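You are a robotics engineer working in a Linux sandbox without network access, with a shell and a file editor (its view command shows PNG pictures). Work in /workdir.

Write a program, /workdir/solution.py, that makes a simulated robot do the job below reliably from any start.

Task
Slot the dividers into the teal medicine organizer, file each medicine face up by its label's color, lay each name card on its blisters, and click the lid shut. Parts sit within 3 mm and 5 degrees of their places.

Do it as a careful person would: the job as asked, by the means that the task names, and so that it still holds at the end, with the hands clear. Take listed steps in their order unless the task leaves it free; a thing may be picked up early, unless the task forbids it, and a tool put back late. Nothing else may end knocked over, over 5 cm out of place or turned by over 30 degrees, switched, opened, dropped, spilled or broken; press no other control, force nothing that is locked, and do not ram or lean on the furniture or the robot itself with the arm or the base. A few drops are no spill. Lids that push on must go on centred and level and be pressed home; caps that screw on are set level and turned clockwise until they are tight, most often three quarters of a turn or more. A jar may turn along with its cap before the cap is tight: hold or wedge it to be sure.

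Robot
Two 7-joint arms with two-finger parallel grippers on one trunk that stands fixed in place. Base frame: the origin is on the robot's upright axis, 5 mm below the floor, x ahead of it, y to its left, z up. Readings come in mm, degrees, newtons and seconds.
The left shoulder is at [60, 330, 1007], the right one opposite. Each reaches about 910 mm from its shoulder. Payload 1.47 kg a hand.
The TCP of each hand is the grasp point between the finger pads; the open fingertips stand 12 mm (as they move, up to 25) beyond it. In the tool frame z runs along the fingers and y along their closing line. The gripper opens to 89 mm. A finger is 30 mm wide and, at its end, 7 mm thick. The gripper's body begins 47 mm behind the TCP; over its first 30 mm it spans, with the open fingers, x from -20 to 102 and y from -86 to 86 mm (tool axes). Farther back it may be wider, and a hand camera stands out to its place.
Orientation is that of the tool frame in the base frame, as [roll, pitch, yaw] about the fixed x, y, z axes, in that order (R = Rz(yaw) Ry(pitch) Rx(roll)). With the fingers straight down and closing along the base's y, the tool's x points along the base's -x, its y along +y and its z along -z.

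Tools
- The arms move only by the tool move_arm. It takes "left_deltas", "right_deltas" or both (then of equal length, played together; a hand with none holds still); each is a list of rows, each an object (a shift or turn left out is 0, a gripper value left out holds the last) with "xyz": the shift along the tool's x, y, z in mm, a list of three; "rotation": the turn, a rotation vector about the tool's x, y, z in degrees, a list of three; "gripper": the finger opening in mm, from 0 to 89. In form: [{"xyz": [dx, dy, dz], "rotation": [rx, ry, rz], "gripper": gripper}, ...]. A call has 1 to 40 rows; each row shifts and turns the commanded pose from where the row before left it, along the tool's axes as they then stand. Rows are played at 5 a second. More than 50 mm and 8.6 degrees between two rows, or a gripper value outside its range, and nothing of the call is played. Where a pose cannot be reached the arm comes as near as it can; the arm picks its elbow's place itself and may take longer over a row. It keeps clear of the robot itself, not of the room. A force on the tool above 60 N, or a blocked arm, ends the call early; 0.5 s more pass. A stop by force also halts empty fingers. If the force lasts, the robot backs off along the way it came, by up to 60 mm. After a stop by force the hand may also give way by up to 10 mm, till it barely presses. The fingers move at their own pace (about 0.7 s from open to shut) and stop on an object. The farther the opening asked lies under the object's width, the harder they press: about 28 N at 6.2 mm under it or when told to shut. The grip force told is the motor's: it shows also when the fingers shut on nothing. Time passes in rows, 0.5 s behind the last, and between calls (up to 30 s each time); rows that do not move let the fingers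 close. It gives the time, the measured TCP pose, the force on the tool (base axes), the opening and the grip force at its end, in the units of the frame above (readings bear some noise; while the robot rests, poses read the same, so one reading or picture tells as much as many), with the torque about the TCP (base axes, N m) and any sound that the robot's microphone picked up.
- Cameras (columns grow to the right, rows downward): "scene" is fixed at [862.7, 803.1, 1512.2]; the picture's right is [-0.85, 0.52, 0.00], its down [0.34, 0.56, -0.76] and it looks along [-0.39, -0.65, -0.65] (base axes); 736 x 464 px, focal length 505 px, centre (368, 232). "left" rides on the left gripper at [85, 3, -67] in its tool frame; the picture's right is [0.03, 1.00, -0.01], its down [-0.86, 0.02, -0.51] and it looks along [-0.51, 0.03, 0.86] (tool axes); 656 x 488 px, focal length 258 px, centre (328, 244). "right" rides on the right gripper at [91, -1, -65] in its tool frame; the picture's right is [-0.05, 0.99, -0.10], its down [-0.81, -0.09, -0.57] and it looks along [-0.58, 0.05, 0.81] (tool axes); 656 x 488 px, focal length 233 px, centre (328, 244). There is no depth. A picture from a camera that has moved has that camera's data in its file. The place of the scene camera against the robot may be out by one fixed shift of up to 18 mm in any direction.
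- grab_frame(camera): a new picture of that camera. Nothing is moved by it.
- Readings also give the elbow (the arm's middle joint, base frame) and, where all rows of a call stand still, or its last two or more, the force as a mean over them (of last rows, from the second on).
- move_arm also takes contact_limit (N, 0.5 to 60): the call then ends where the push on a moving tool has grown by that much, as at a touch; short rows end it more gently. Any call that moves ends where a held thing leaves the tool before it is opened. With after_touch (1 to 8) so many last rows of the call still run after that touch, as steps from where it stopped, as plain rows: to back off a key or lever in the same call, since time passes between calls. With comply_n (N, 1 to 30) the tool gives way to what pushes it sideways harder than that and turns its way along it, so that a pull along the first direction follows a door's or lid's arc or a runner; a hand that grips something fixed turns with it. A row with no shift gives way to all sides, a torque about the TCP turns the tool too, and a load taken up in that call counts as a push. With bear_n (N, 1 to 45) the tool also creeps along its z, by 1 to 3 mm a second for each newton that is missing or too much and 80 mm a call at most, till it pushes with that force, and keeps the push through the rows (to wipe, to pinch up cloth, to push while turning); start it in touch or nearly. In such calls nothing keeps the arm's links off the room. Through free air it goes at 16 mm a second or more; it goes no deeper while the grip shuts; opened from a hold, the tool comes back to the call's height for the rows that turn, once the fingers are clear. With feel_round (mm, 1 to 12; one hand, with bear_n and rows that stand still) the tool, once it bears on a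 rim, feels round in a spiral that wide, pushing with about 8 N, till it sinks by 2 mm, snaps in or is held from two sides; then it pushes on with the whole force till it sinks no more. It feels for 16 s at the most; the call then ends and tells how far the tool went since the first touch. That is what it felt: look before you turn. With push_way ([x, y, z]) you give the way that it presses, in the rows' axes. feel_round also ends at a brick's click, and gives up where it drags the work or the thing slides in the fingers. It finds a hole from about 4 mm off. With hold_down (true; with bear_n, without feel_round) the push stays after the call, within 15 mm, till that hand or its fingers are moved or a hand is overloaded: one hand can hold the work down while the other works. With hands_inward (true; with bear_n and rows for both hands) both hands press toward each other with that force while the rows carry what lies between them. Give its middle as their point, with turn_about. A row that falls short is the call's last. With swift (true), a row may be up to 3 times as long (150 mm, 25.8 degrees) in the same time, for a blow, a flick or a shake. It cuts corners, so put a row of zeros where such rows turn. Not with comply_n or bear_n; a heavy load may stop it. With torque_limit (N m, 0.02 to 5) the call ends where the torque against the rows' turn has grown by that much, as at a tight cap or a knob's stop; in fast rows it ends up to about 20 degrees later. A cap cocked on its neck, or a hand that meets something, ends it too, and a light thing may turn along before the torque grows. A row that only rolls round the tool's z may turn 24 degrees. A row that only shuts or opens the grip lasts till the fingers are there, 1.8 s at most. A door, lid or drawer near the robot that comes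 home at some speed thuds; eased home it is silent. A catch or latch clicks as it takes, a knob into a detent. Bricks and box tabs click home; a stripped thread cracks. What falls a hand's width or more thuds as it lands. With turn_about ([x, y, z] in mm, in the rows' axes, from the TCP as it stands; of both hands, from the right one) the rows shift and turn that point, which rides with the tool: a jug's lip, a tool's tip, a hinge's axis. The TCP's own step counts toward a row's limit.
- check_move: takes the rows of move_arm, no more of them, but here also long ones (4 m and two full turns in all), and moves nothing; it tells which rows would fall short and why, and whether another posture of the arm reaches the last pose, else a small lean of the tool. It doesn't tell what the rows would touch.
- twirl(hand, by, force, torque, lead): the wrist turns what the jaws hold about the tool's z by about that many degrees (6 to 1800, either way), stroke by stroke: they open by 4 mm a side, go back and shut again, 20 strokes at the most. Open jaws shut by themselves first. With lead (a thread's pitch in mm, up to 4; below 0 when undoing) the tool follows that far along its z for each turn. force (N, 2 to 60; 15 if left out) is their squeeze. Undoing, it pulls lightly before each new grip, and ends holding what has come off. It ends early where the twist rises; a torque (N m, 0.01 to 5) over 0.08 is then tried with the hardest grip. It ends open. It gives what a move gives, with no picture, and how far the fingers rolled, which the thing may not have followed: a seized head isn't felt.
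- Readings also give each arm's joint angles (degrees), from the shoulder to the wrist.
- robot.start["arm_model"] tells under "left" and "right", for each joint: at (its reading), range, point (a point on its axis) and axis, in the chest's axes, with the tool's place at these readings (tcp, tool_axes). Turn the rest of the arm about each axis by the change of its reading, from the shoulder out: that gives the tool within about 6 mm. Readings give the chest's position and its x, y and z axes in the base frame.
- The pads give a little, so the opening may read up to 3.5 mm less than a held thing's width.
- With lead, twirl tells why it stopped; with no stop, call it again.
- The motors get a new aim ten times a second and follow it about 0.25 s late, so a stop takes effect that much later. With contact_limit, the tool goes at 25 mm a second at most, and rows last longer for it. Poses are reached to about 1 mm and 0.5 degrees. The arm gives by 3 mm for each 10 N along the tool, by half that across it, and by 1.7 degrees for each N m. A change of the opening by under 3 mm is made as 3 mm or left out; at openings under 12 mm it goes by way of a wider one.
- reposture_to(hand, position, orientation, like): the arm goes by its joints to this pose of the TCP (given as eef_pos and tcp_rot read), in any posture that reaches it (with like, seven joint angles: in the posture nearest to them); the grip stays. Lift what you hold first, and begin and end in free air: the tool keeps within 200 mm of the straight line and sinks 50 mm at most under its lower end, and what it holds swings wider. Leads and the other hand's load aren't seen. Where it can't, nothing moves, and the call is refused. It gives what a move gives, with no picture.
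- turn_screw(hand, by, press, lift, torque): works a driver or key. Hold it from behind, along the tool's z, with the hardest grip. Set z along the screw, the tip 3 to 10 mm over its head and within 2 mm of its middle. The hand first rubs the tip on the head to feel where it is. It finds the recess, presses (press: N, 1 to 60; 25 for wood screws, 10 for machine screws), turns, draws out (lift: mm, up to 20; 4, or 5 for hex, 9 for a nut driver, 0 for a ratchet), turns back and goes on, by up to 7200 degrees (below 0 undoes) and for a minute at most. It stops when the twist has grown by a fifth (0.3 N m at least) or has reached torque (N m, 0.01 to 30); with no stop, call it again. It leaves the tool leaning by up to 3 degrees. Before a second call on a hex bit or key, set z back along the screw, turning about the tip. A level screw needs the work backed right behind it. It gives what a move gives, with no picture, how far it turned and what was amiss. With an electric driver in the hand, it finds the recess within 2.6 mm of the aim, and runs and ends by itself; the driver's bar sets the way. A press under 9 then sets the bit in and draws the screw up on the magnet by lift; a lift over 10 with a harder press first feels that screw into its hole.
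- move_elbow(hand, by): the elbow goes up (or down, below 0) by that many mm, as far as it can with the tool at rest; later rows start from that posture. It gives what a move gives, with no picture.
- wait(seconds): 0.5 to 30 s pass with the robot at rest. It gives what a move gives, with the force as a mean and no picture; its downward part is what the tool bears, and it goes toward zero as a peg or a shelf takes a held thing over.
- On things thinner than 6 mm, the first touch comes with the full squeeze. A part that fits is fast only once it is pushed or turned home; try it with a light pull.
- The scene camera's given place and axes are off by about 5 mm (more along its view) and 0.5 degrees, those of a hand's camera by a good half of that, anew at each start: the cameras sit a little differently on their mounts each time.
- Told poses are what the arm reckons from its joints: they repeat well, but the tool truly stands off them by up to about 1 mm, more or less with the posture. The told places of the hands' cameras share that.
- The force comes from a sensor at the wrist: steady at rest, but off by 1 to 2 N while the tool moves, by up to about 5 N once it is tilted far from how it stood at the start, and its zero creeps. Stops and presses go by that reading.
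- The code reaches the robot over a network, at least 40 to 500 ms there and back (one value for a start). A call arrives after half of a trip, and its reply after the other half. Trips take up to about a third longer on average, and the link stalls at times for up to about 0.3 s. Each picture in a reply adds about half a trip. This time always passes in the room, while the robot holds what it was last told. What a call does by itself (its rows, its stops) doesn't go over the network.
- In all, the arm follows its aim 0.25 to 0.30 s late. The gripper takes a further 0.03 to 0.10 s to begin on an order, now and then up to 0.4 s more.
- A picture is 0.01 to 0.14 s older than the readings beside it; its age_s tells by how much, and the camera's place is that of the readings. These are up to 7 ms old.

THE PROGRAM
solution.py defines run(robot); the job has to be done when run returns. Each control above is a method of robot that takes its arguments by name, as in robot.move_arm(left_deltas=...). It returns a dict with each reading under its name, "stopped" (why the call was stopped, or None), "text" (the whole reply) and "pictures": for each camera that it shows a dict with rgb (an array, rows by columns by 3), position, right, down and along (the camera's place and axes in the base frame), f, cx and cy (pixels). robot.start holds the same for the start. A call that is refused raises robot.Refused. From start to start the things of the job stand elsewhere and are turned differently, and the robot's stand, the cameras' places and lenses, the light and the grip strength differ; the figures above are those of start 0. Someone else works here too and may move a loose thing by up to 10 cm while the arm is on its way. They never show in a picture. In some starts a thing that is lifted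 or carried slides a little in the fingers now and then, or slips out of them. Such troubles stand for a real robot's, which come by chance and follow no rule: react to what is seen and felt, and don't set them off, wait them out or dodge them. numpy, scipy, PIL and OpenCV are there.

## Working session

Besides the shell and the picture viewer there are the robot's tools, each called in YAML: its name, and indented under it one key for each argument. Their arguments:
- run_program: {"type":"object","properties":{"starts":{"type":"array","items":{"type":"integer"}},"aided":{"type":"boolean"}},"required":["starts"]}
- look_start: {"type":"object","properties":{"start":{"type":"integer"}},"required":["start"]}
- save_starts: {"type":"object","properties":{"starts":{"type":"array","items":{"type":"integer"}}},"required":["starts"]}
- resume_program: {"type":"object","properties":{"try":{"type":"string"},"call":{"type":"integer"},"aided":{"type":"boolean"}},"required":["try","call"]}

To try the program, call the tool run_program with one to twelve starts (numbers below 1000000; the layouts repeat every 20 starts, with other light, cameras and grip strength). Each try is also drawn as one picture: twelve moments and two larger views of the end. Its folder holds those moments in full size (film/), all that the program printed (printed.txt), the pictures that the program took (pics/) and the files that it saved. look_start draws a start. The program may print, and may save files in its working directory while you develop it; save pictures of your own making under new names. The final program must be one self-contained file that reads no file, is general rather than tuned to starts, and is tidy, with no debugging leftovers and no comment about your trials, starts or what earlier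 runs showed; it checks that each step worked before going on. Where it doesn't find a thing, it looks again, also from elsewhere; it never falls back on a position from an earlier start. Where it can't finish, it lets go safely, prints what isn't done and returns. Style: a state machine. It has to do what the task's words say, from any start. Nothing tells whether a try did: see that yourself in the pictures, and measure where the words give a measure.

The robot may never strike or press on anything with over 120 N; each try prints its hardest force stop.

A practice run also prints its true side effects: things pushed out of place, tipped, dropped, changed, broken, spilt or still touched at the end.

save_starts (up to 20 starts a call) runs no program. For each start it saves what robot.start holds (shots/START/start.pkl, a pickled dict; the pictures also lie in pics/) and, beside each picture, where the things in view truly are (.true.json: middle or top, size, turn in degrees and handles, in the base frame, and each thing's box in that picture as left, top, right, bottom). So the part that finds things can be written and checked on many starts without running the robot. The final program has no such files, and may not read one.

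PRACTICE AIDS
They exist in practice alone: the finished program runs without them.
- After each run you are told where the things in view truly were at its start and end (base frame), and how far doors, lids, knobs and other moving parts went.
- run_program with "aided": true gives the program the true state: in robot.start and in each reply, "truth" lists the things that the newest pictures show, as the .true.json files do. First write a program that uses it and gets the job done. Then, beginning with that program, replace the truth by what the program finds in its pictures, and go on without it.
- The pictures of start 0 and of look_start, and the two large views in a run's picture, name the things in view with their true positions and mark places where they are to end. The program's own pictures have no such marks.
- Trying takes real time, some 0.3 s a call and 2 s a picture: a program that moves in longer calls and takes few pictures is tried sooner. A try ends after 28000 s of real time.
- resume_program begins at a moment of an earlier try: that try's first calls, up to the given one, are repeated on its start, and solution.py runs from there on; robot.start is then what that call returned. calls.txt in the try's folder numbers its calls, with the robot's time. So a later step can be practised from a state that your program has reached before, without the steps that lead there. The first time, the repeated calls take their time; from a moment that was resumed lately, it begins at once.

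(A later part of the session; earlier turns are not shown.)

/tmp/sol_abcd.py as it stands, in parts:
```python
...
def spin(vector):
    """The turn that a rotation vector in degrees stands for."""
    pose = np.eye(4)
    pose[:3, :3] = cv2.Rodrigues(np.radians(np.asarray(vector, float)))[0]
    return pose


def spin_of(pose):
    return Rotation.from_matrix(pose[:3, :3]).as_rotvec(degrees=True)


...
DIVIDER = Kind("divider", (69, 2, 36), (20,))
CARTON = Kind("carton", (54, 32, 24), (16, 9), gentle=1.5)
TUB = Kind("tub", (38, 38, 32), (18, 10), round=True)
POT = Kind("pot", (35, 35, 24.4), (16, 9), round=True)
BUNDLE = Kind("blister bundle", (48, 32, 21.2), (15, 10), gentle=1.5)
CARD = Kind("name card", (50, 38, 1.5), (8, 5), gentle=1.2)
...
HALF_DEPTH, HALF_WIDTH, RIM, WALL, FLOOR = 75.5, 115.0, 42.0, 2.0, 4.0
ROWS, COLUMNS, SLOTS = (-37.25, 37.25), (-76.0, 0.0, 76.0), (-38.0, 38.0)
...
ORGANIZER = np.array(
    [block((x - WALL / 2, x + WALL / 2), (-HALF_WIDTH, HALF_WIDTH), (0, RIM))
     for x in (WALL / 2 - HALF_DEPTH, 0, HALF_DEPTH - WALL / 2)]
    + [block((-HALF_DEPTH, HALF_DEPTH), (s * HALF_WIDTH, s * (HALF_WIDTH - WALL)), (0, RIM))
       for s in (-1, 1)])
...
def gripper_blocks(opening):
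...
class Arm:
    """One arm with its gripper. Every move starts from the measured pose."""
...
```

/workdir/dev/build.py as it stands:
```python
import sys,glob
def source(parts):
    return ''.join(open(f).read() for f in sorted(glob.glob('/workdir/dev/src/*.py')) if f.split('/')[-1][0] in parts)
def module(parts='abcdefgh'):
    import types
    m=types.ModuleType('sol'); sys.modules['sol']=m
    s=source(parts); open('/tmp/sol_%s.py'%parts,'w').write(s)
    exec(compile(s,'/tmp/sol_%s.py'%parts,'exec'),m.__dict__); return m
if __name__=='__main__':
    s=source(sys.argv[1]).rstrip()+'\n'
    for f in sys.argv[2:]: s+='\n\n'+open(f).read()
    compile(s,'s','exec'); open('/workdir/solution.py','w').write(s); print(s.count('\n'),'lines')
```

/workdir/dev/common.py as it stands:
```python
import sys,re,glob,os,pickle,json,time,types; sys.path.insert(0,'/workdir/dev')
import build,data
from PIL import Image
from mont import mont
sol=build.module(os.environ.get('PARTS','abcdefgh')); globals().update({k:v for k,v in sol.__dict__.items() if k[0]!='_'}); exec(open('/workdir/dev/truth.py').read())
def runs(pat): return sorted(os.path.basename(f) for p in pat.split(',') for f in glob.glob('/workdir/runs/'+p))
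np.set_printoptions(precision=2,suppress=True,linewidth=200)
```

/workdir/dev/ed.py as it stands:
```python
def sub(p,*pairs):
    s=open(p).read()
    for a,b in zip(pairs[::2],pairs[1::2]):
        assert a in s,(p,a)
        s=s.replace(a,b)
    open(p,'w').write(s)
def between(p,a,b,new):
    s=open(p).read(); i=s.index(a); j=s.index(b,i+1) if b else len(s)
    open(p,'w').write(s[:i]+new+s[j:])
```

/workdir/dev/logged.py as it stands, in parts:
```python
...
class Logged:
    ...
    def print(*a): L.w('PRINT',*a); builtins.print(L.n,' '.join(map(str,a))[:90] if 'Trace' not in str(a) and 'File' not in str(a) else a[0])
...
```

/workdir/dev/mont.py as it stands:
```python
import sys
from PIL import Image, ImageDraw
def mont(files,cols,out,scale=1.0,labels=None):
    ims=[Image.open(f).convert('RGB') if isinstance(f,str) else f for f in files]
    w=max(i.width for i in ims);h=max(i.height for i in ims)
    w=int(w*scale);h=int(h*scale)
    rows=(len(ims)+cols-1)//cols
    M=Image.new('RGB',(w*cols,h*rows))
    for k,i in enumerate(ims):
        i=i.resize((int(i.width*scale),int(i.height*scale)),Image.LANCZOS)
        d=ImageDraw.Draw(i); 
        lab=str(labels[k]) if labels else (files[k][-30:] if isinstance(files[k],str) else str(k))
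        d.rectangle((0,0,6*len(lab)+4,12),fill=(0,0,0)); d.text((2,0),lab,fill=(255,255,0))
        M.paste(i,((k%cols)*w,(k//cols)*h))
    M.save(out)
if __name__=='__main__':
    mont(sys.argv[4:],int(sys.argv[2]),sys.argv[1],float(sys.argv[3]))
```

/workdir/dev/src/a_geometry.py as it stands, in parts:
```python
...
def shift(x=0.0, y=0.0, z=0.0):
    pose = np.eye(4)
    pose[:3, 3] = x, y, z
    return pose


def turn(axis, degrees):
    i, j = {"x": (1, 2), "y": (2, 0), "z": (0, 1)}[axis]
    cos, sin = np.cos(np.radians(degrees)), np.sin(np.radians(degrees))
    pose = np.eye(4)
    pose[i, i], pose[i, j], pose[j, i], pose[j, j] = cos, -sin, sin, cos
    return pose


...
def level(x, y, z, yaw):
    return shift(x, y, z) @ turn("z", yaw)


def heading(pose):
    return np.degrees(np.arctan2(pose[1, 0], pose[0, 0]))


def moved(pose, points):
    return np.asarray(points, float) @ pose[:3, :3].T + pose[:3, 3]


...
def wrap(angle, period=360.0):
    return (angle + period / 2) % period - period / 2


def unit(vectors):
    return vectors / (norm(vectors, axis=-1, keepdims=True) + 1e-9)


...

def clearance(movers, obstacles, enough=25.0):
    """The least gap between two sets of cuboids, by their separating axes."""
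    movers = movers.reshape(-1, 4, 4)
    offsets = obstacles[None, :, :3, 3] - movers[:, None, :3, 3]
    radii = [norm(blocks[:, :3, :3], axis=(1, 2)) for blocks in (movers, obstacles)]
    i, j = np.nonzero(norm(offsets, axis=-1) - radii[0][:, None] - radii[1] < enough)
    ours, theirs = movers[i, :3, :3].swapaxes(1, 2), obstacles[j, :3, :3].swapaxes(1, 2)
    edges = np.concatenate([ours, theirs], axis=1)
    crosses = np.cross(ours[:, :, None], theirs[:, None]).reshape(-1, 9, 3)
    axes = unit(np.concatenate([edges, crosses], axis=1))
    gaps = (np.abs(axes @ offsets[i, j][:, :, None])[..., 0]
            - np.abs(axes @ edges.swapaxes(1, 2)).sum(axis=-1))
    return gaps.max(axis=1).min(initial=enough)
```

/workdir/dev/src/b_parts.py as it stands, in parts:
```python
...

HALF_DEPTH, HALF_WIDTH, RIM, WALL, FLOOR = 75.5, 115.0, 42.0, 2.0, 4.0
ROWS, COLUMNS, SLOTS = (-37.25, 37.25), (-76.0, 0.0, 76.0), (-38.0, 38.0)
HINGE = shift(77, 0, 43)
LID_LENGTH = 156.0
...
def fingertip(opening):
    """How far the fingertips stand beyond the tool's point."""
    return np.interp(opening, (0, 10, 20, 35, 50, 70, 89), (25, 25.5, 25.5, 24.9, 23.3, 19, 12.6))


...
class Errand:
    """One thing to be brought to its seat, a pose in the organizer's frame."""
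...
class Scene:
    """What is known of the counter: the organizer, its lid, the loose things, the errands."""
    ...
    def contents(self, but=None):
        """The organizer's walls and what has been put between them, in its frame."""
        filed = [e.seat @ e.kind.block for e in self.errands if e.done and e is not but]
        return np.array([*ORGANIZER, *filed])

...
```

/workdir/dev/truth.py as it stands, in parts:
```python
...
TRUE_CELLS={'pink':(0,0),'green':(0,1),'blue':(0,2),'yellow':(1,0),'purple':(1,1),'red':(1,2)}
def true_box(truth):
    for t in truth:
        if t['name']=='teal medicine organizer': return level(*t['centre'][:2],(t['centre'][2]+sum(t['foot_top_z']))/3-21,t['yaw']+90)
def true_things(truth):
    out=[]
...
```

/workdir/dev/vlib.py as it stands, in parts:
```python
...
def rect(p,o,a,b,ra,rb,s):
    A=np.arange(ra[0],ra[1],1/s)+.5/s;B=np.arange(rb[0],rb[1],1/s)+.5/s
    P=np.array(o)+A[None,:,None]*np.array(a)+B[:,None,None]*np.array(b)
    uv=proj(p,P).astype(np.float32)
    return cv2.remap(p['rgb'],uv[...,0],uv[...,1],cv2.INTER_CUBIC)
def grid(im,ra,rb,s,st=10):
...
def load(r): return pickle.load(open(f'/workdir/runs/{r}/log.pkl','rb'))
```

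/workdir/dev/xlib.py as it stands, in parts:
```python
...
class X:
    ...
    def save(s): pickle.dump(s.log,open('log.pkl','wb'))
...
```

View /workdir/tmp/m.png

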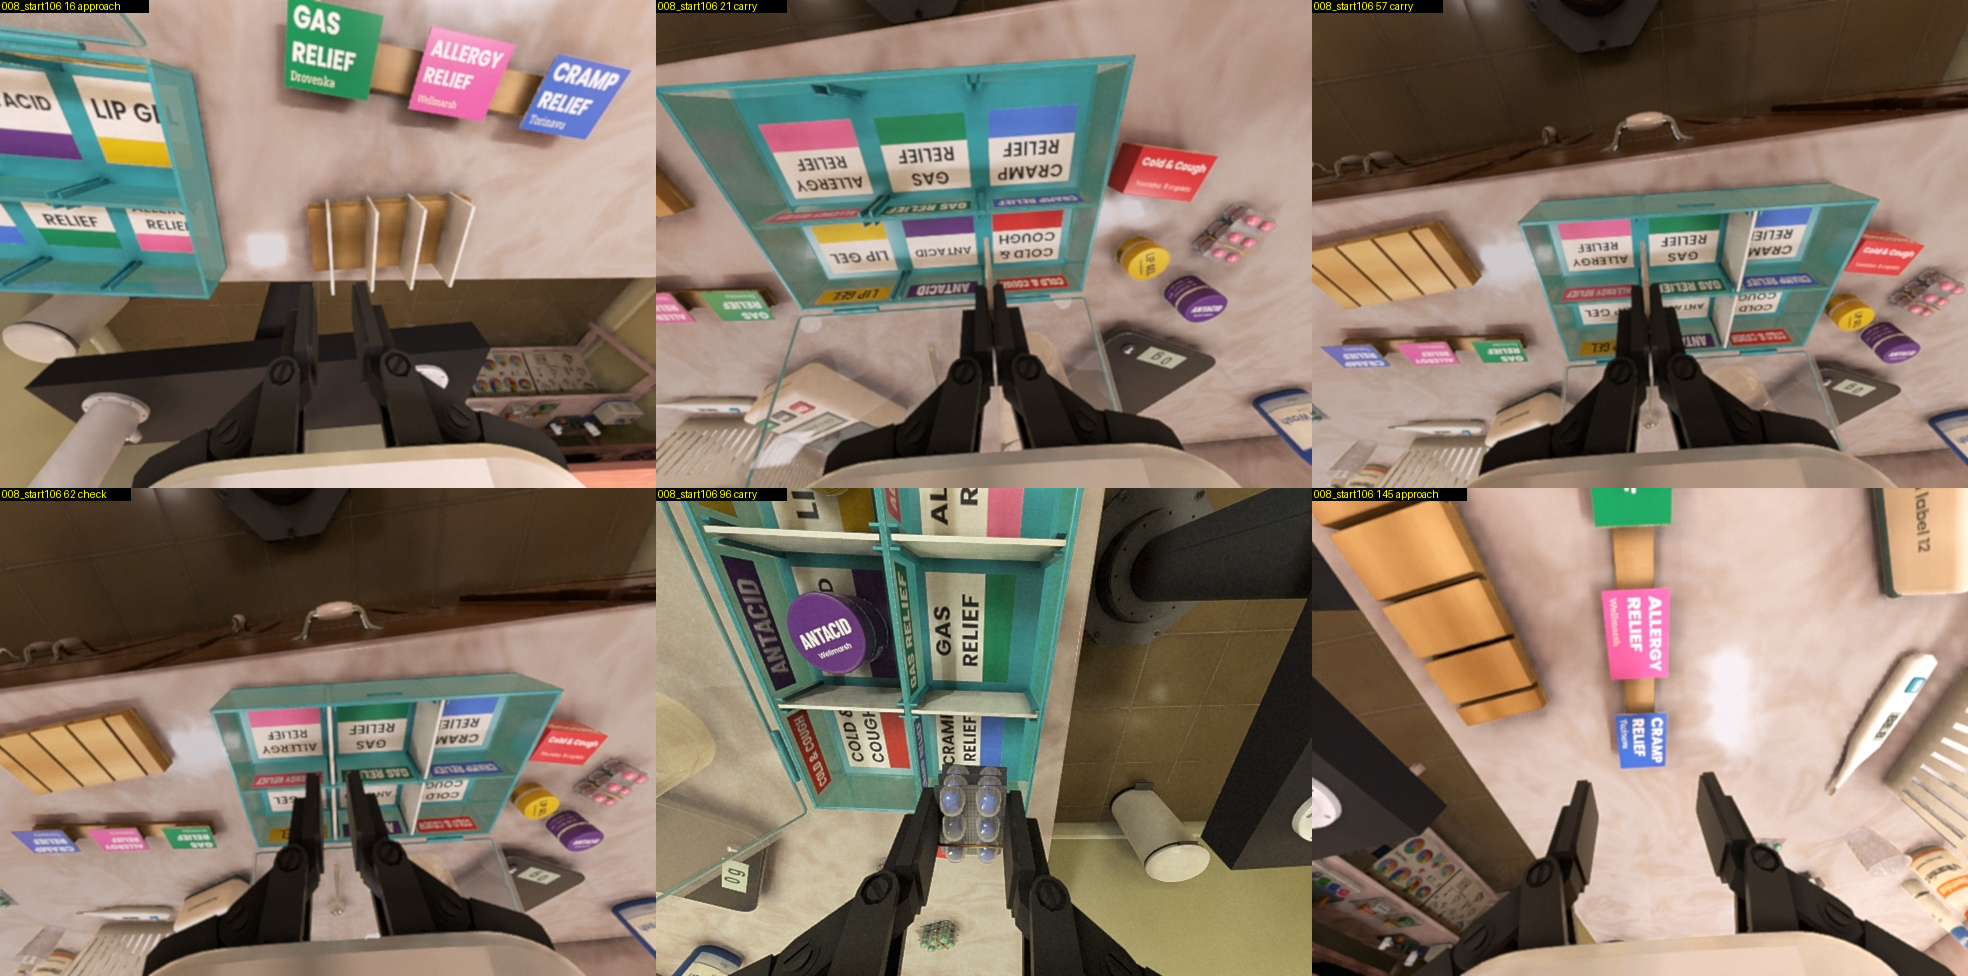

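```bash
cd /workdir && cat runs/008_start106/pics/000_left.json; echo; cat > /tmp/l.py <<'E'
import os; os.environ['PARTS']='abcd'
import sys; sys.path.insert(0,'/workdir/dev')
from common import *
import vlib
st,recs=data.load('008_start101')
R={r['n']:r for r in recs}
r=R[10]; p=r.pic; B=true_box(r['truth'])
o=B[:3,3];u=B[:3,0];v=B[:3,1];z=np.array([0,0,1.])
a=vlib.grid(vlib.rect(p,o+4*z,v,u,(-120,120),(-80,80),4),(-120,120),(-80,80),4)
b=vlib.grid(vlib.rect(p,o+42*z,v,u,(-120,120),(-80,80),4),(-120,120),(-80,80),4)
r=R[45]; p=r.pic; B=true_box(r['truth']); o=B[:3,3];u=B[:3,0];v=B[:3,1]
c=vlib.grid(vlib.rect(p,o-1*u,v,z,(-120,120),(-5,55),4),(-120,120),(-5,55),4)
d=vlib.grid(vlib.rect(p,o+73.5*u,v,z,(-120,120),(-5,55),4),(-120,120),(-5,55),4)
Image.fromarray(np.vstack([np.hstack([a,b]),np.hstack([c,d])])).save('tmp/m.png')
print([t for t in r['truth'] if 'organizer' in t['name']])
E
python3 /tmp/l.py
```

```text
{"position": [266.6, 161.3, 1209.0], "right": [-0.0346, 0.9994, -0.0066], "down": [0.8793, 0.0335, 0.4751], "along": [0.475, 0.0106, -0.8799], "f": 232.6, "cx": 328.0, "cy": 244.0, "age_s": 0.037}
[{'name': 'teal medicine organizer', 'centre': [537.0, 138.0, 850.0], 'size': [230.0, 151.0, 42.0], 'yaw': -90.0, 'tilt': 0, 'foot_top_z': [829.0, 871.0]}, {'name': 'teal medicine organizer lid', 'centre': [657.0, 138.0, 940.0], 'handles': [[700.0, 138.0, 1009.0]], 'moves': 'turns', 'axis': [0.0, 1.0, 0.0], 'pivot': [614.0, 138.0, 872.0], 'now': 122.0, 'shut_open': [0.0, 122.0]}]
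```

View /workdir/tmp/m.png

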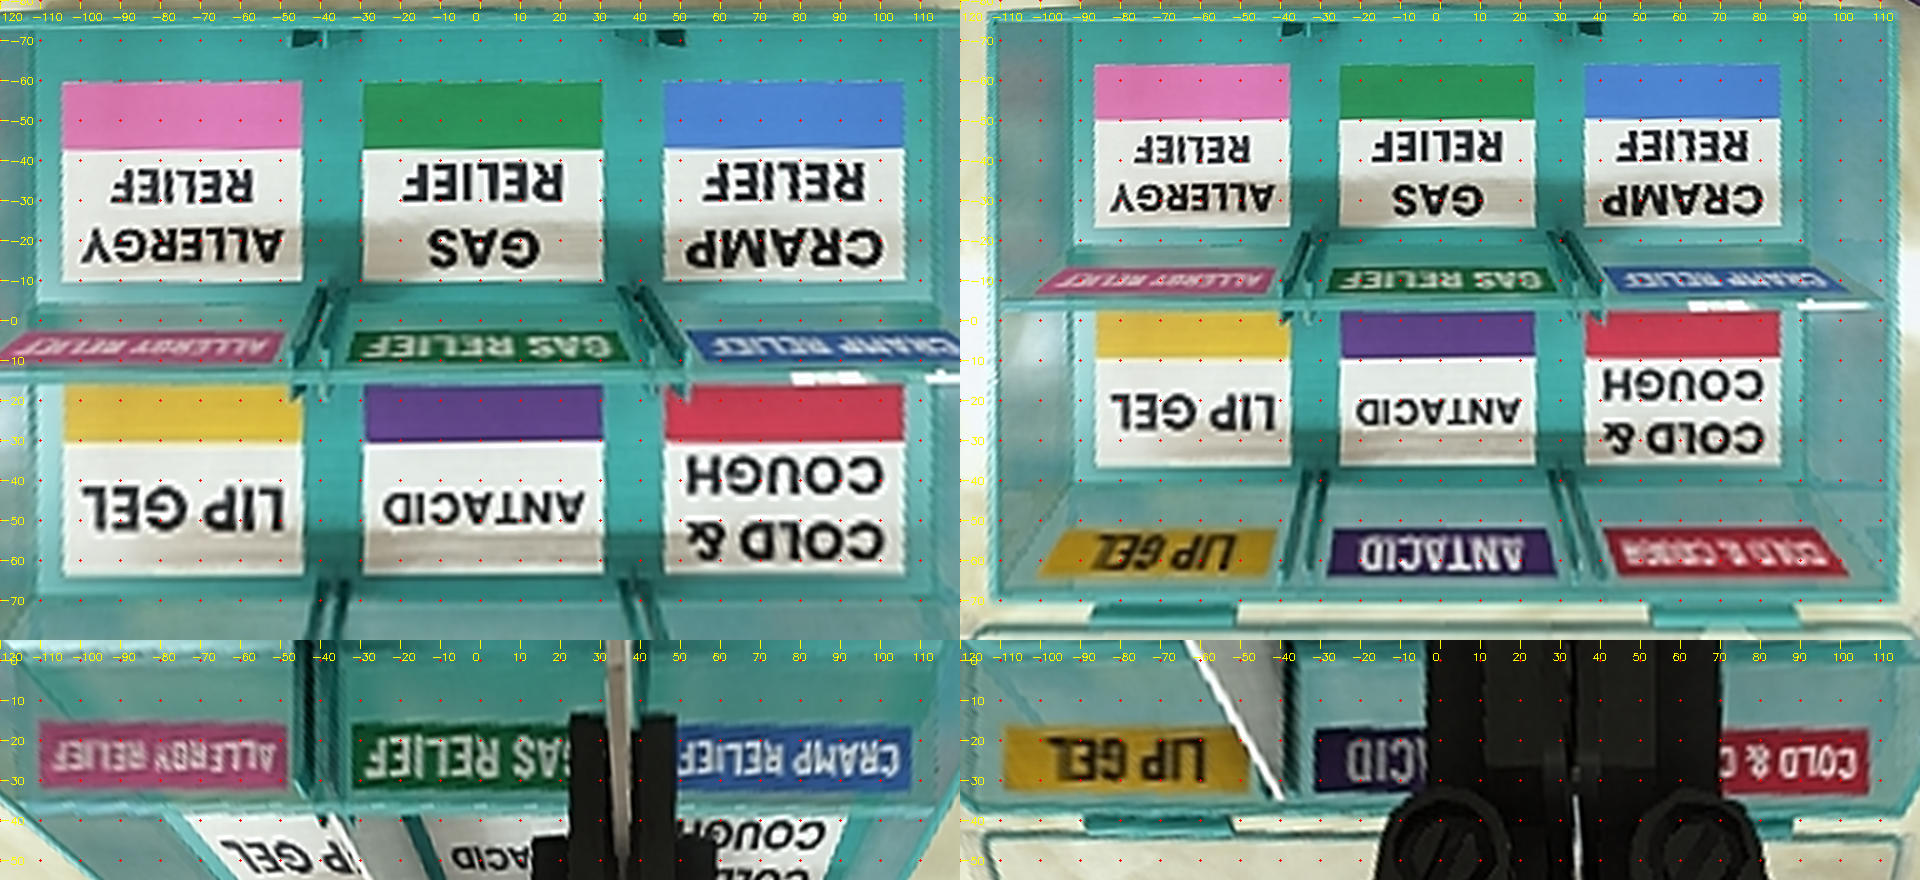

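```bash
cd /workdir && cat > dev/src/e_views.py <<'E'
# --------------------------------------------------------------------------
# Pictures
# --------------------------------------------------------------------------

# The middle and half width of each colour's hue, and the saturation from which it counts.
HUES = {"red": (-2, 17, 0.4), "yellow": (48, 12, 0.55), "green": (138, 27, 0.2),
        "teal": (180, 17, 0.16), "blue": (220, 22, 0.2), "purple": (275, 28, 0.25),
        "pink": (328, 20, 0.18)}


def ramp(values, middle, width):
    return np.clip((values - middle) / width + 0.5, 0, 1)


def sample(image, pixels):
    """An image's values between its pixels."""
    rows = pixels.reshape(-1, pixels.shape[-2], 2).astype(np.float32)
    values = cv2.remap(image, rows, None, cv2.INTER_LINEAR, borderMode=cv2.BORDER_REPLICATE)
    return values.reshape(pixels.shape[:-1] + image.shape[2:])


class View:
    """A hand camera's picture, with the hand as it stood."""

    def __init__(self, eye, picture):
        self.eye, self.rgb = eye, picture["rgb"].astype(np.float32)
        self.focal, self.centre = picture["f"], np.array([picture["cx"], picture["cy"]]) - 0.5
        self.tool, self.opening = camera_pose(picture) @ inv(eye.told_mount), eye.arm.opening
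        self.tints = {}

    @property
    def camera(self):
        return self.tool @ self.eye.mount

    def project(self, points):
        seen = moved(inv(self.camera), points)
        return seen[..., :2] / np.maximum(seen[..., 2:], 1) * self.focal + self.centre

    def lift(self, pixels, height):
        """Where the rays through pixels meet a level plane."""
        camera, slopes = self.camera, (np.asarray(pixels) - self.centre) / self.focal
        rays = slopes @ camera[:3, :2].T + camera[:3, 2]
        return camera[:3, 3] + rays * (height - camera[2, 3]) / np.minimum(rays[..., 2:], -0.05)

    def shows(self, points, screens=()):
        """Which points are in the picture, and behind neither the gripper nor a screen."""
        framed = (np.abs(self.project(points) - self.centre) < self.centre - 4).all(axis=-1)
        gripper = self.tool @ swollen(gripper_blocks(self.opening)[:10], 2)
        inverse = inv(np.array([*gripper, *screens]))
        start = (inverse @ self.camera[:, 3])[:, :3, None]
        way = inverse[:, :3, :3] @ (points - self.camera[:3, 3]).T + 1e-9
        crossings = (-1 - start) / way, (1 - start) / way
        enter, leave = np.minimum(*crossings).max(axis=1), np.maximum(*crossings).min(axis=1)
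        return framed & ~((0 < enter) & (enter < np.minimum(leave, 0.98))).any(axis=0)

    def tint(self, colour):
        """How much each pixel is of a colour, from 0 to 1."""
        if colour not in self.tints:
            rgb = cv2.GaussianBlur(self.rgb, (0, 0), 0.7) * self.eye.gains.astype(np.float32)
            hue, saturation, value = cv2.split(cv2.cvtColor(rgb, cv2.COLOR_RGB2HSV))
            if colour in HUES:
                middle, half_width, least = HUES[colour]
                tint = (ramp(np.abs(wrap(hue - middle)), half_width, -10)
                        * ramp(saturation, least, 0.16) * ramp(saturation * value, 14, 12))
            elif colour == "black":
                tint = ramp(value, 70, -70)
            else:
                tint = ramp(saturation, 0.3, -0.25) * ramp(value, 90, 100)
            self.tints[colour] = tint.astype(np.float32)
        return self.tints[colour]


def camera_pose(picture):
    pose = shift(*picture["position"])
    axes = np.transpose([picture["right"], picture["down"], picture["along"]])
    pose[:3, :3] = Rotation.from_matrix(axes).as_matrix()
    return pose


class Patch:
    """A prism of one colour, hanging from the middle of its top face; flat if it has no depth."""

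    def __init__(self, colour, frame, size, round=False, spacing=3.0):
        self.colour, self.frame, self.size = colour, frame, (*size, 0)[:3]
        if round:
            angles = np.linspace(0, 2 * np.pi, int(np.pi * size[0] / spacing), endpoint=False)
            self.normals = np.stack([np.cos(angles), np.sin(angles), 0 * angles], axis=1)
            self.points = self.normals * size[0] / 2
        else:
            rim = [(turn("z", 90 * side)[:3, :3], size[side % 2] / 2, along)
                   for side in range(4) for along in spread(size[1 - side % 2], spacing)]
            self.normals = np.array([axes[:, 0] for axes, _, _ in rim])
            self.points = np.array([axes @ (out, along, 0) for axes, out, along in rim])

    def outline(self, eye):
        """Points of its silhouette as seen from eye, with the ways out of it and along it."""
        eye = moved(inv(self.frame), eye)
        facing = ((eye - self.points) * self.normals).sum(axis=1) > 0
        points = self.points - np.outer(facing, (0, 0, self.size[2]))
        axes, count = self.frame[:3, :3].T, len(points) * (eye[2] > 0.2 * norm(eye))
        return np.array([moved(self.frame, points), self.normals @ axes,
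                         np.cross((0, 0, 1), self.normals) @ axes])[:, :count]


def spread(length, spacing):
    """Places at about that spacing along a stretch that lies evenly about zero."""
    count = max(1, round(length / spacing))
    return ((np.arange(count) + 0.5) / count - 0.5) * length


def outlines(view, model, pose, screens):
    """For each patch of a model at a pose: as much of its outline as the view shows."""
    eye = moved(inv(pose), view.camera[:3, 3])
    for patch in model:
        outline = patch.outline(eye)
        outline = outline[:, view.shows(moved(pose, outline[0]), screens)]
        if outline.size:
            yield patch, outline


@dataclass
class Edges:
    """Points of a model, and the edges that were found for them in a view."""
    view: View
    points: np.ndarray
    pixels: np.ndarray
    normals: np.ndarray
    weights: np.ndarray

    def misses(self, pose):
        return ((self.view.project(moved(pose, self.points)) - self.pixels) * self.normals).sum(1)


def find_edges(view, model, pose, screens, reach):
    """Looks across a model's outline, reach pixels each way, for where its colour ends."""
    found = [(np.zeros((0, 3)), np.zeros((0, 2)), np.zeros((0, 2)), np.zeros(0))]
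    steps = np.arange(-reach - 2, reach + 2.1, 0.5)
    for patch, (points, outward, along) in outlines(view, model, pose, screens):
        pixels, beyond, ahead = view.project(moved(pose, [points, points + outward, points + along]))
        normals = unit(ahead - pixels) @ ((0, 1), (-1, 0))
        normals *= np.sign(((beyond - pixels) * normals).sum(axis=1, keepdims=True))
        lines = pixels[:, None] + steps[:, None] * normals[:, None]
        tint, rgb = sample(view.tint(patch.colour), lines), sample(view.rgb, lines)
        drop = np.clip(2 * (tint[:, :-8] - tint[:, 8:]), 0, 1)
        slope = norm(rgb[:, 3:-5] - rgb[:, 5:-3], axis=-1)
        rating = drop * np.sqrt(slope) * (1 - 0.6 * np.abs(steps[4:-4]) / reach)
        peaks = slope[:, 1:-1] >= np.maximum(slope[:, :-2], slope[:, 2:])
        rows, best = np.arange(len(points)), (rating[:, 1:-1] * peaks).argmax(axis=1)
        before, peak, after = (slope[rows, best + i] for i in range(3))
        offsets = steps[best + 5] + 0.25 * np.clip(
            (after - before) / (2 * peak - before - after + 1e-6), -1, 1)
        found.append((points, pixels + offsets[:, None] * normals, normals,
                      drop[rows, best + 1] * peaks[rows, best]))
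    return Edges(view, *map(np.concatenate, zip(*found)))


def softened(misses, reach):
    """Misses in pixels, such that their squares grow ever more slowly beyond a part of reach."""
    return np.sign(misses) * np.sqrt(np.log1p((4 * misses / reach) ** 2))


def refine(views, model, pose, screens=(), rise=0.0, reaches=(8, 4, 2.5)):
    """Fits a level model to the views' edges, its height free by about rise.

    Gives the pose, the share of the visible outline that lies on edges, and its point count.
    """
    def posed(change):
        return pose @ level(*change * (1, 1, rise, 1))

    change = np.zeros(4)
    for reach in reaches:
        edges = [find_edges(view, model, posed(change), screens, reach) for view in views]
        change = least_squares(
            lambda change: np.concatenate(
                [change * (0.05, 0.05, 3, 0.05)]
                + [e.weights * softened(e.misses(posed(change)), reach) for e in edges]),
            change, max_nfev=12).x
    hits = np.concatenate([(e.weights > 0.3) & (np.abs(e.misses(posed(change))) < 1.5) for e in edges])
    return posed(change), hits.sum() / max(len(hits), 1), hits.sum()


E
python3 - <<'E'
import sys; sys.path.insert(0,'/workdir/dev')
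from ed import *
sub('/workdir/dev/src/a_geometry.py','def clearance(','''def swollen(blocks, margin):
    blocks = np.array(blocks)
    blocks[..., :3, :3] *= 1 + margin / norm(blocks[..., :3, :3], axis=-2, keepdims=True)
    return blocks


def clearance(''')
E
cat > dev/vd.py <<'E'
from common import *
class FakeEye:
    def __init__(s,st,name):
        s.arm=Arm(types.SimpleNamespace(start=st),name); s.told_mount=inv(s.arm.pose)@camera_pose(st['pictures'][name]); s.mount=s.told_mount.copy(); s.gains=np.ones(3)
def view_of(eye,r):
    eye.arm.opening=r['opening']; return View(eye,r.pic)
def draw(view,model,pose,screens=(),S=2,im=None,col=(255,0,0),reach=None):
    if im is None: im=cv2.resize(view.rgb.astype(np.uint8),None,fx=S,fy=S,interpolation=cv2.INTER_CUBIC)
    def dot(p,c): cv2.circle(im,tuple(np.round(((p+.5)*S-.5)*16).astype(int).tolist()),14,c,-1,cv2.LINE_AA,4)
    for patch,o in outlines(view,model,pose,screens):
        for p in view.project(moved(pose,o[0])): dot(p,col)
    if reach:
        e=find_edges(view,model,pose,screens,reach)
        for p,w in zip(e.pixels,e.weights):
            if w>.3: dot(p,(0,255,0))
    return im
def crop(im,view,point,w,h,S):
    u,v=((view.project(point)+.5)*S).astype(int); return Image.fromarray(im).crop((u-w//2,v-h//2,u+w//2,v+h//2))
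KINDS={k.name:k for k in (DIVIDER,CARTON,TUB,POT,BUNDLE,CARD)}
E
cat > /tmp/l.py <<'E'
import os; os.environ['PARTS']='abcde'
import sys; sys.path.insert(0,'/workdir/dev')
from vd import *
def box_model():
    M=[Patch('teal',shift(z=RIM),(151,230,RIM),spacing=6)]
    for c,(r,k) in TRUE_CELLS.items():
        M+=[Patch(c,shift(ROWS[r]-16.5+3,COLUMNS[k],FLOOR),(17,60)),Patch('white',shift(ROWS[r]+8.5+3,COLUMNS[k],FLOOR),(33,60)),
            Patch(c,shift(ROWS[r]+36.25,COLUMNS[k],31)@turn('y',-90),(16,60))]
    return M
M=box_model(); ims=[]
for run in runs('008*101,008*106'):
    st,recs=data.load(run)
    for name,i in(('left',0),('right',3)):
        e=FakeEye(st,name); v=view_of(e,recs[i]); B=true_box(recs[i]['truth'])
        t=time.time(); P,s,n=refine([v],M,B,B@ORGANIZER,rise=30); print((inv(B)@P)[:3,3],heading(inv(B)@P),s,n,time.time()-t)
        ims.append(crop(draw(v,M,P,P@ORGANIZER,reach=2.5),v,B[:3,3],900,600,2))
mont(ims,2,'tmp/m.png')
E
python3 /tmp/l.py
```

```text
[ 6.29  3.93 -1.65] 0.061601708875959685 0.8083067092651757 759 0.10841751098632812
[-0.18  0.95 -2.19] 0.10635035071380954 0.7976878612716763 828 0.0948035717010498
[-0.36  2.74  4.32] 0.10751381819072652 0.7010869565217391 774 0.09524250030517578
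[ 2.61 -0.32 -0.92] 0.05777642317774058 0.76875 738 0.09226846694946289
```

View /workdir/tmp/m.png

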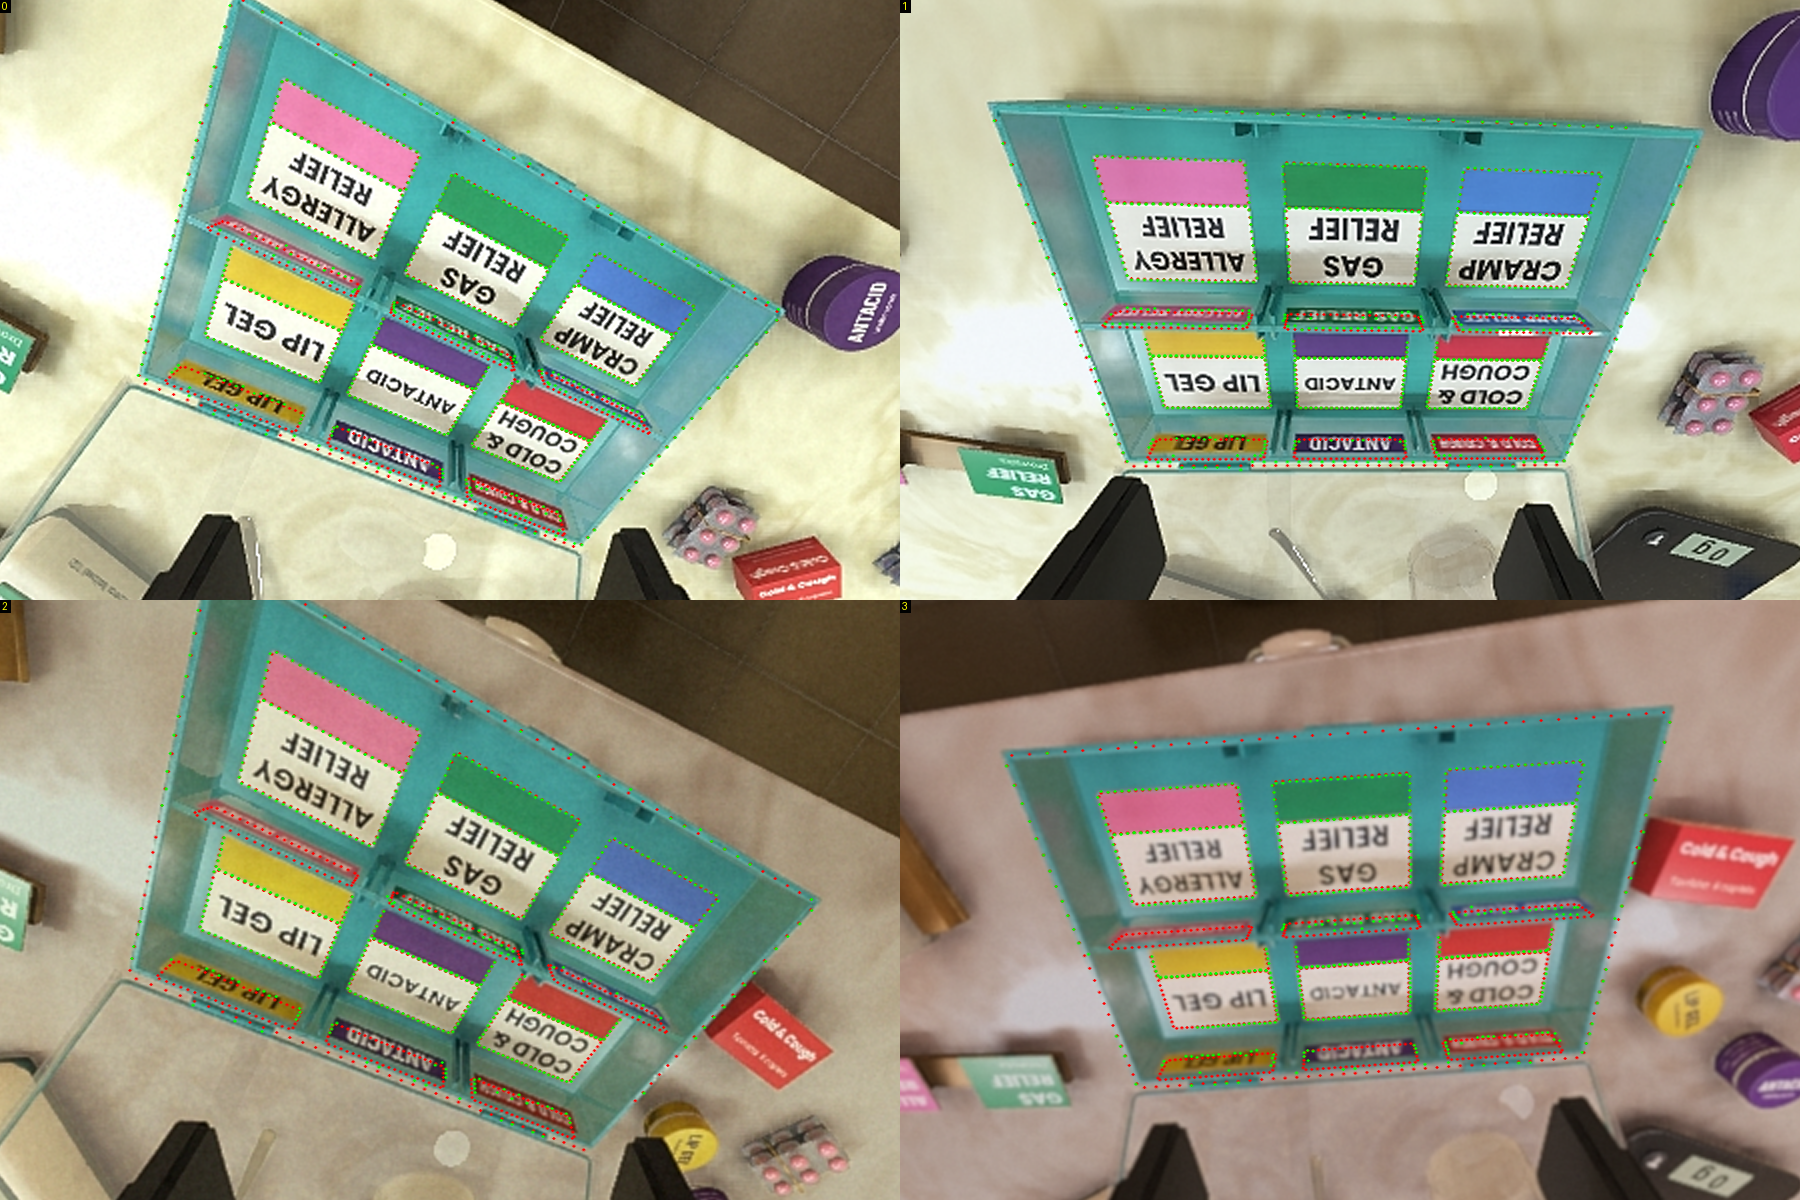

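```bash
cd /workdir && cat > dev/cal_box.py <<'E'
import os; os.environ['PARTS']='abcde'
import sys; sys.path.insert(0,'/workdir/dev')
from vd import *
names='hd hw rim fz u0 u1 band white lw pitch wz wh ww wu0 wu1'.split()
x0=np.array([151,230,42,4,-57,17.5,17,33,60,76,29,16,60,-1.2,73.3])
def box_model(x):
    hd,hw,rim,fz,u0,u1,band,white,lw,pitch,wz,wh,ww,wu0,wu1=x
    M=[Patch('teal',shift(z=rim),(hd,hw,rim),spacing=5.1)]
    for c,(r,k) in TRUE_CELLS.items():
        u=(u0,u1)[r]; y=(k-1)*pitch
        M+=[Patch(c,shift(u+band/2,y,fz),(band,lw),spacing=5.5),Patch('white',shift(u+band+white/2,y,fz),(white,lw),spacing=5.5),
            Patch(c,shift((wu0,wu1)[r],y,wz)@turn('y',-90),(wh,ww),spacing=5.5)]
    return M
def balance(v,B):
    P=np.array([(ROWS[r]+13.5+a,COLUMNS[k]+b,FLOOR) for r in(0,1) for k in range(3) for a in spread(27,1.5) for b in spread(54,1.5)])
    P=moved(B,P); P=P[v.shows(P,B@swollen(ORGANIZER,3))]; c=sample(v.rgb,v.project(P)); c=c[(c.max(1)<240)&(c.max(1)>90)].mean(0); return c.mean()/c
if __name__=='__main__':
    V=[]
    for run in runs('007*,008*'):
        st,recs=data.load(run)
        for name,ii in(('left',[0]),('right',[3,7])):
            e=FakeEye(st,name)
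            for i in ii:
                if recs[i]['cam']!=name: continue
                v=view_of(e,recs[i]); B=true_box(recs[i]['truth']); P,s,n=refine([v],box_model(x0),B,B@ORGANIZER,rise=30)
                if i==ii[0]: e.gains=balance(v,P); v.tints={}
                V.append([v,P,B])
    x=x0.copy()
    for it in range(4):
        H=np.eye(len(x))*1e-3; g=np.zeros(len(x)); M=box_model(x); Ms=[box_model(x+1e-3*d) for d in np.eye(len(x))]; rr=[]
        for item in V:
            v,P,B=item; scr=P@swollen(ORGANIZER,0)
            e=find_edges(v,M,P,scr,3); eye=moved(inv(P),v.camera[:3,3])
            allp=lambda M:np.concatenate([p.outline(eye)[0] for p in M]); A=allp(M); vis=v.shows(moved(P,A),scr)
            f=lambda pts,P:((v.project(moved(P,pts))-e.pixels)*e.normals).sum(1)
            r=f(A[vis],P); w=e.weights/np.sqrt(1+(r/.5)**2)
            Jx=np.array([np.clip((f(allp(m)[vis],P)-r)/1e-3,-5,5) for m in Ms]).T*w[:,None]
            Jp=np.array([(f(A[vis],P@shift(*d[:3])@spin(d[3:]))-r)/1e-3 for d in np.eye(6)*1e-3]).T*w[:,None]
            Pi=np.linalg.pinv(Jp); d=-Pi@(r*w); item[1]=P@shift(*d[:3])@spin(d[3:])
            Jr=Jx-Jp@(Pi@Jx); H+=Jr.T@Jr; g+=Jr.T@(r*w); rr.append(np.median(np.abs(r[e.weights>.3])))
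        for i in (1,2): H[i,i]+=1e7
        x=x-np.linalg.solve(H,g); print(dict(zip(names,np.round(x,2).tolist())),np.mean(rr))
    D=np.array([[*(inv(B)@P)[:3,3],*spin_of(inv(B)@P)] for v,P,B in V]); print(D.mean(0),D.std(0))
    print(np.array([v.eye.gains for v,_,_ in V]).min(0),np.array([v.eye.gains for v,_,_ in V]).max(0))
E
python3 dev/cal_box.py
```

```text
{'hd': 150.29, 'hw': 230.0, 'rim': 42.0, 'fz': 4.24, 'u0': -56.87, 'u1': 17.2, 'band': 16.92, 'white': 33.36, 'lw': 60.36, 'pitch': 75.81, 'wz': 29.98, 'wh': 15.75, 'ww': 59.9, 'wu0': -1.59, 'wu1': 72.41} 0.35223142520810713
{'hd': 150.06, 'hw': 230.0, 'rim': 42.0, 'fz': 4.24, 'u0': -56.83, 'u1': 17.14, 'band': 16.87, 'white': 33.43, 'lw': 60.46, 'pitch': 75.78, 'wz': 30.14, 'wh': 15.7, 'ww': 59.88, 'wu0': -1.66, 'wu1': 72.2} 0.21875648282561988
{'hd': 149.96, 'hw': 230.0, 'rim': 42.0, 'fz': 4.28, 'u0': -56.82, 'u1': 17.1, 'band': 16.88, 'white': 33.41, 'lw': 60.47, 'pitch': 75.74, 'wz': 30.19, 'wh': 15.69, 'ww': 59.86, 'wu0': -1.69, 'wu1': 72.12} 0.18313192699033928
{'hd': 149.91, 'hw': 230.0, 'rim': 42.0, 'fz': 4.3, 'u0': -56.81, 'u1': 17.08, 'band': 16.89, 'white': 33.4, 'lw': 60.46, 'pitch': 75.73, 'wz': 30.19, 'wh': 15.68, 'ww': 59.85, 'wu0': -1.69, 'wu1': 72.11} 0.17435993934380303
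[-0.5   0.21 -1.69 -0.    0.09 -0.03] [2.3  1.88 2.79 0.2  0.18 0.36]
[0.9  0.94 1.02] [1.   1.04 1.18]
```

```bash
cd /workdir && python3 - <<'E'
import sys; sys.path.insert(0,'/workdir/dev')
from ed import *
sub('/workdir/dev/src/b_parts.py','75.5, 115.0','75.0, 115.0','(-37.25, 37.25)','(-37.0, 37.0)','shift(77, 0, 43)','shift(76.5, 0, 43)')
sub('/workdir/dev/truth.py',"t['yaw']+90)\n","t['yaw']+90)@shift(.5)\n")
sub('/workdir/dev/src/e_views.py','round=False, spacing=3.0):','round=False, spacing=3.0, sides=range(4)):','for side in range(4) for','for side in sides for')
E
cat > dev/src/f_finding.py <<'E'
# --------------------------------------------------------------------------
# What things look like, and finding them
# --------------------------------------------------------------------------

def finger_model(opening):
    """The edges of the fingertips that the hand's own camera sees against the room."""
    gap, tip = opening / 2, fingertip(opening)
    model = []
    for side in (-1, 1):
        front = shift(15, side * (gap + 4.5), tip - 4) @ turn("y", 90)
        pad = shift(0, side * gap, tip - 15) @ turn("z", 180 + 90 * side) @ turn("y", 90)
        model += [Patch("black", front, (8, 5), spacing=0.8, sides=(2, 2 - side)),
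                  Patch("black", pad, (28, 28), spacing=2, sides=(2, 2 + side))]
    return model


def organizer_model(labels):
    """labels tells each colour's compartment; its wall label is on the side of the hinge."""
    model = [Patch("teal", shift(z=RIM), (2 * HALF_DEPTH, 2 * HALF_WIDTH, RIM), spacing=5)]
    model += [Patch("white", shift(x + 13.5, y, FLOOR), (33, 60), spacing=5)
              for x in ROWS for y in COLUMNS]
    for colour, (x, y) in labels.items():
        model += [Patch(colour, shift(x - 11.5, y, FLOOR), (17, 60), spacing=5),
                  Patch(colour, shift(x + 35.4, y, 30) @ turn("y", -90), (16, 60), spacing=5)]
    return model


E
cat >> dev/vd.py <<'E'
LABELS={c:(ROWS[r],COLUMNS[k]) for c,(r,k) in TRUE_CELLS.items()}
def scene_of(r,B):
    return Scene(box=B,lid=r['lid'],errands=[Errand(KINDS[k],c,seat,0,done) for k,c,seat,done in r['errands']])
def held_screen(r):
    return [r['tool']@inv(r['hold'])@swollen(KINDS[r['errands'][r['errand']][0]].block,2)] if r['holding'] else []
E
cat > dev/cal_mount.py <<'E'
import os; os.environ['PARTS']='abcdef'
import sys; sys.path.insert(0,'/workdir/dev')
from vd import *
from cal_box import balance
M=organizer_model(LABELS); out={}
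for run in runs('007*,008*'):
    st,recs=data.load(run)
    for name in('left','right'):
        e=FakeEye(st,name); V=[]
        for r in recs:
            if r['cam']!=name or r['state'] not in('survey','carry','check','approach'): continue
            B=true_box(r['truth'])
            if B is None: continue
            v=view_of(e,r); sc=scene_of(r,B); scr=[*(B@sc.contents()),*held_screen(r)]
            P,s,n=refine([v],M,B,scr,rise=30,reaches=(12,6,3))
            if not V: e.gains=balance(v,P); v.tints={}
            if s>.6 and n>150: V.append((find_edges(v,M,P,P@inv(B)@np.array(scr),2.5),B)); v.tints={}
        def res(p):
            e.mount=shift(*p[:3])@e.told_mount@spin(p[3:]); return np.concatenate([ed.weights*ed.misses(B) for ed,B in V])
        s=least_squares(res,np.zeros(6)); s=least_squares(res,s.x,loss='cauchy'); res(s.x)
        print(run,name,len(V),s.x,np.median(np.abs(s.fun)).round(2)); out[run,name]=(e.mount,e.gains,s.x)
pickle.dump(out,open('/workdir/tmp/mounts.pkl','wb'))
E
time python3 dev/cal_mount.py
```

```text
007_start0 left 21 [-1.76 -1.57 -1.66  0.12  0.34 -0.26] 0.59
007_start0 right 7 [-3.51  0.41 -2.81 -0.16 -0.15 -0.08] 0.37
007_start2 left 13 [ 2.38  0.34 -1.32  0.24  0.11 -0.5 ] 0.38
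007_start2 right 15 [ 2.64  1.67 -7.93 -0.18  0.15 -0.08] 0.38
007_start9 left 11 [ 0.69 -3.62 -1.14 -0.02  0.28  0.27] 0.45
007_start9 right 20 [-1.05  0.67 -0.33 -0.12  0.48 -0.3 ] 0.44
008_start101 left 12 [ 4.06 -1.6  -1.7   0.15 -0.02 -0.14] 0.33
008_start101 right 16 [-3.09 -0.15 -1.09 -0.04 -0.11 -0.18] 0.37
008_start103 left 20 [-1.75 -0.32 -3.1  -0.07 -0.07 -0.16] 0.39
008_start103 right 18 [-4.68  5.54 -1.94  0.13 -0.5   0.25] 0.39
008_start104 left 11 [ 3.48 -0.82 -5.58 -0.31 -0.06 -0.19] 0.37
008_start104 right 17 [-3.34 -2.25  0.23 -0.04  0.24  0.01] 0.44
008_start105 left 16 [-3.93  2.58  0.37 -0.14 -0.15 -0.07] 0.67
008_start105 right 13 [ 0.5  -1.36 -4.54 -0.05 -0.07 -0.29] 0.38
008_start106 left 15 [-0.97 -1.11  5.19 -0.18 -0.47 -0.29] 0.55
008_start106 right 18 [-0.42  0.28 -0.22  0.07 -0.02  0.06] 0.43
008_start107 left 13 [-1.27 -2.6   0.17  0.33  0.48 -0.09] 0.35
008_start107 right 16 [ 2.99  1.22 -6.38 -0.07  0.16  0.54] 0.48
008_start108 left 13 [ 1.13  0.51 -3.69 -0.09 -0.03 -0.31] 0.41
008_start108 right 16 [-2.05  1.39 -0.92 -0.01 -0.05 -0.24] 0.44
008_start110 left 13 [-0.65 -0.68  3.04  0.44  0.14 -0.07] 0.37
008_start110 right 20 [-4.46  1.16 -3.4   0.48 -0.08  0.12] 0.42
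008_start112 left 13 [-1.21  2.54  0.9   0.32 -0.09  0.14] 0.45
008_start112 right 17 [-1.78 -0.86  2.03 -0.01 -0.05  0.37] 0.37
008_start115 left 15 [-2.76  1.95  0.44 -0.14 -0.1  -0.03] 0.38
008_start115 right 14 [ 0.09 -2.26 -0.97 -0.26 -0.21  0.04] 0.5
008_start117 left 18 [-1.37  2.07 -3.31 -0.   -0.05 -0.24] 0.58
008_start117 right 14 [-2.5  -0.22  0.29  0.04 -0.41 -0.3 ] 0.41
008_start119 left 14 [ 2.55  0.66  2.74 -0.1  -0.36  0.23] 0.46
008_start119 right 12 [-2.59 -1.37 -1.95  0.15 -0.54  0.18] 0.44
real	0m55.904s
user	0m58.789s
sys	0m2.014s
```

```bash
cd /workdir && cat > /tmp/l.py <<'E'
import os; os.environ['PARTS']='abcdef'
import sys; sys.path.insert(0,'/workdir/dev')
from vd import *
MO=pickle.load(open('/workdir/tmp/mounts.pkl','rb'))
acc={}
for run in runs('007*,008*'):
    st,recs=data.load(run)
    for name,ii in(('left',[0,1,2]),('right',[3,4,5])):
        e=FakeEye(st,name); e.mount=MO[run,name][0]
        vs=[view_of(e,recs[i]) for i in ii]; v=vs[0]; rgb=np.max([x.rgb for x in vs],0)
        g=v.opening/2
        for side in(-1,1):
            Y,Z=np.meshgrid(np.arange(-10,20,1/14),np.arange(20,-25,-1/14))
            a=sample(rgb,v.project(moved(v.tool,np.stack([0*Y+15,side*(g+Y),Z],-1))))
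            X,Z=np.meshgrid(np.arange(-20,20,1/14),np.arange(20,-25,-1/14))
            b=sample(rgb,v.project(moved(v.tool,np.stack([X,0*X+side*g,Z],-1))))
            acc.setdefault(side,[]).append(np.hstack([b,a]))
ims=[]
for side in(-1,1):
    im=(255*(np.mean(acc[side],0)/255)**.6).astype(np.uint8)
    for x in range(0,70,5):
        for z in range(0,45,5): cv2.circle(im,(x*14,z*14),2,(255,0,0),-1)
    ims.append(im)
Image.fromarray(np.hstack(ims)).save('/workdir/tmp/m.png')
E
python3 /tmp/l.py
```

```text
(no output)
```

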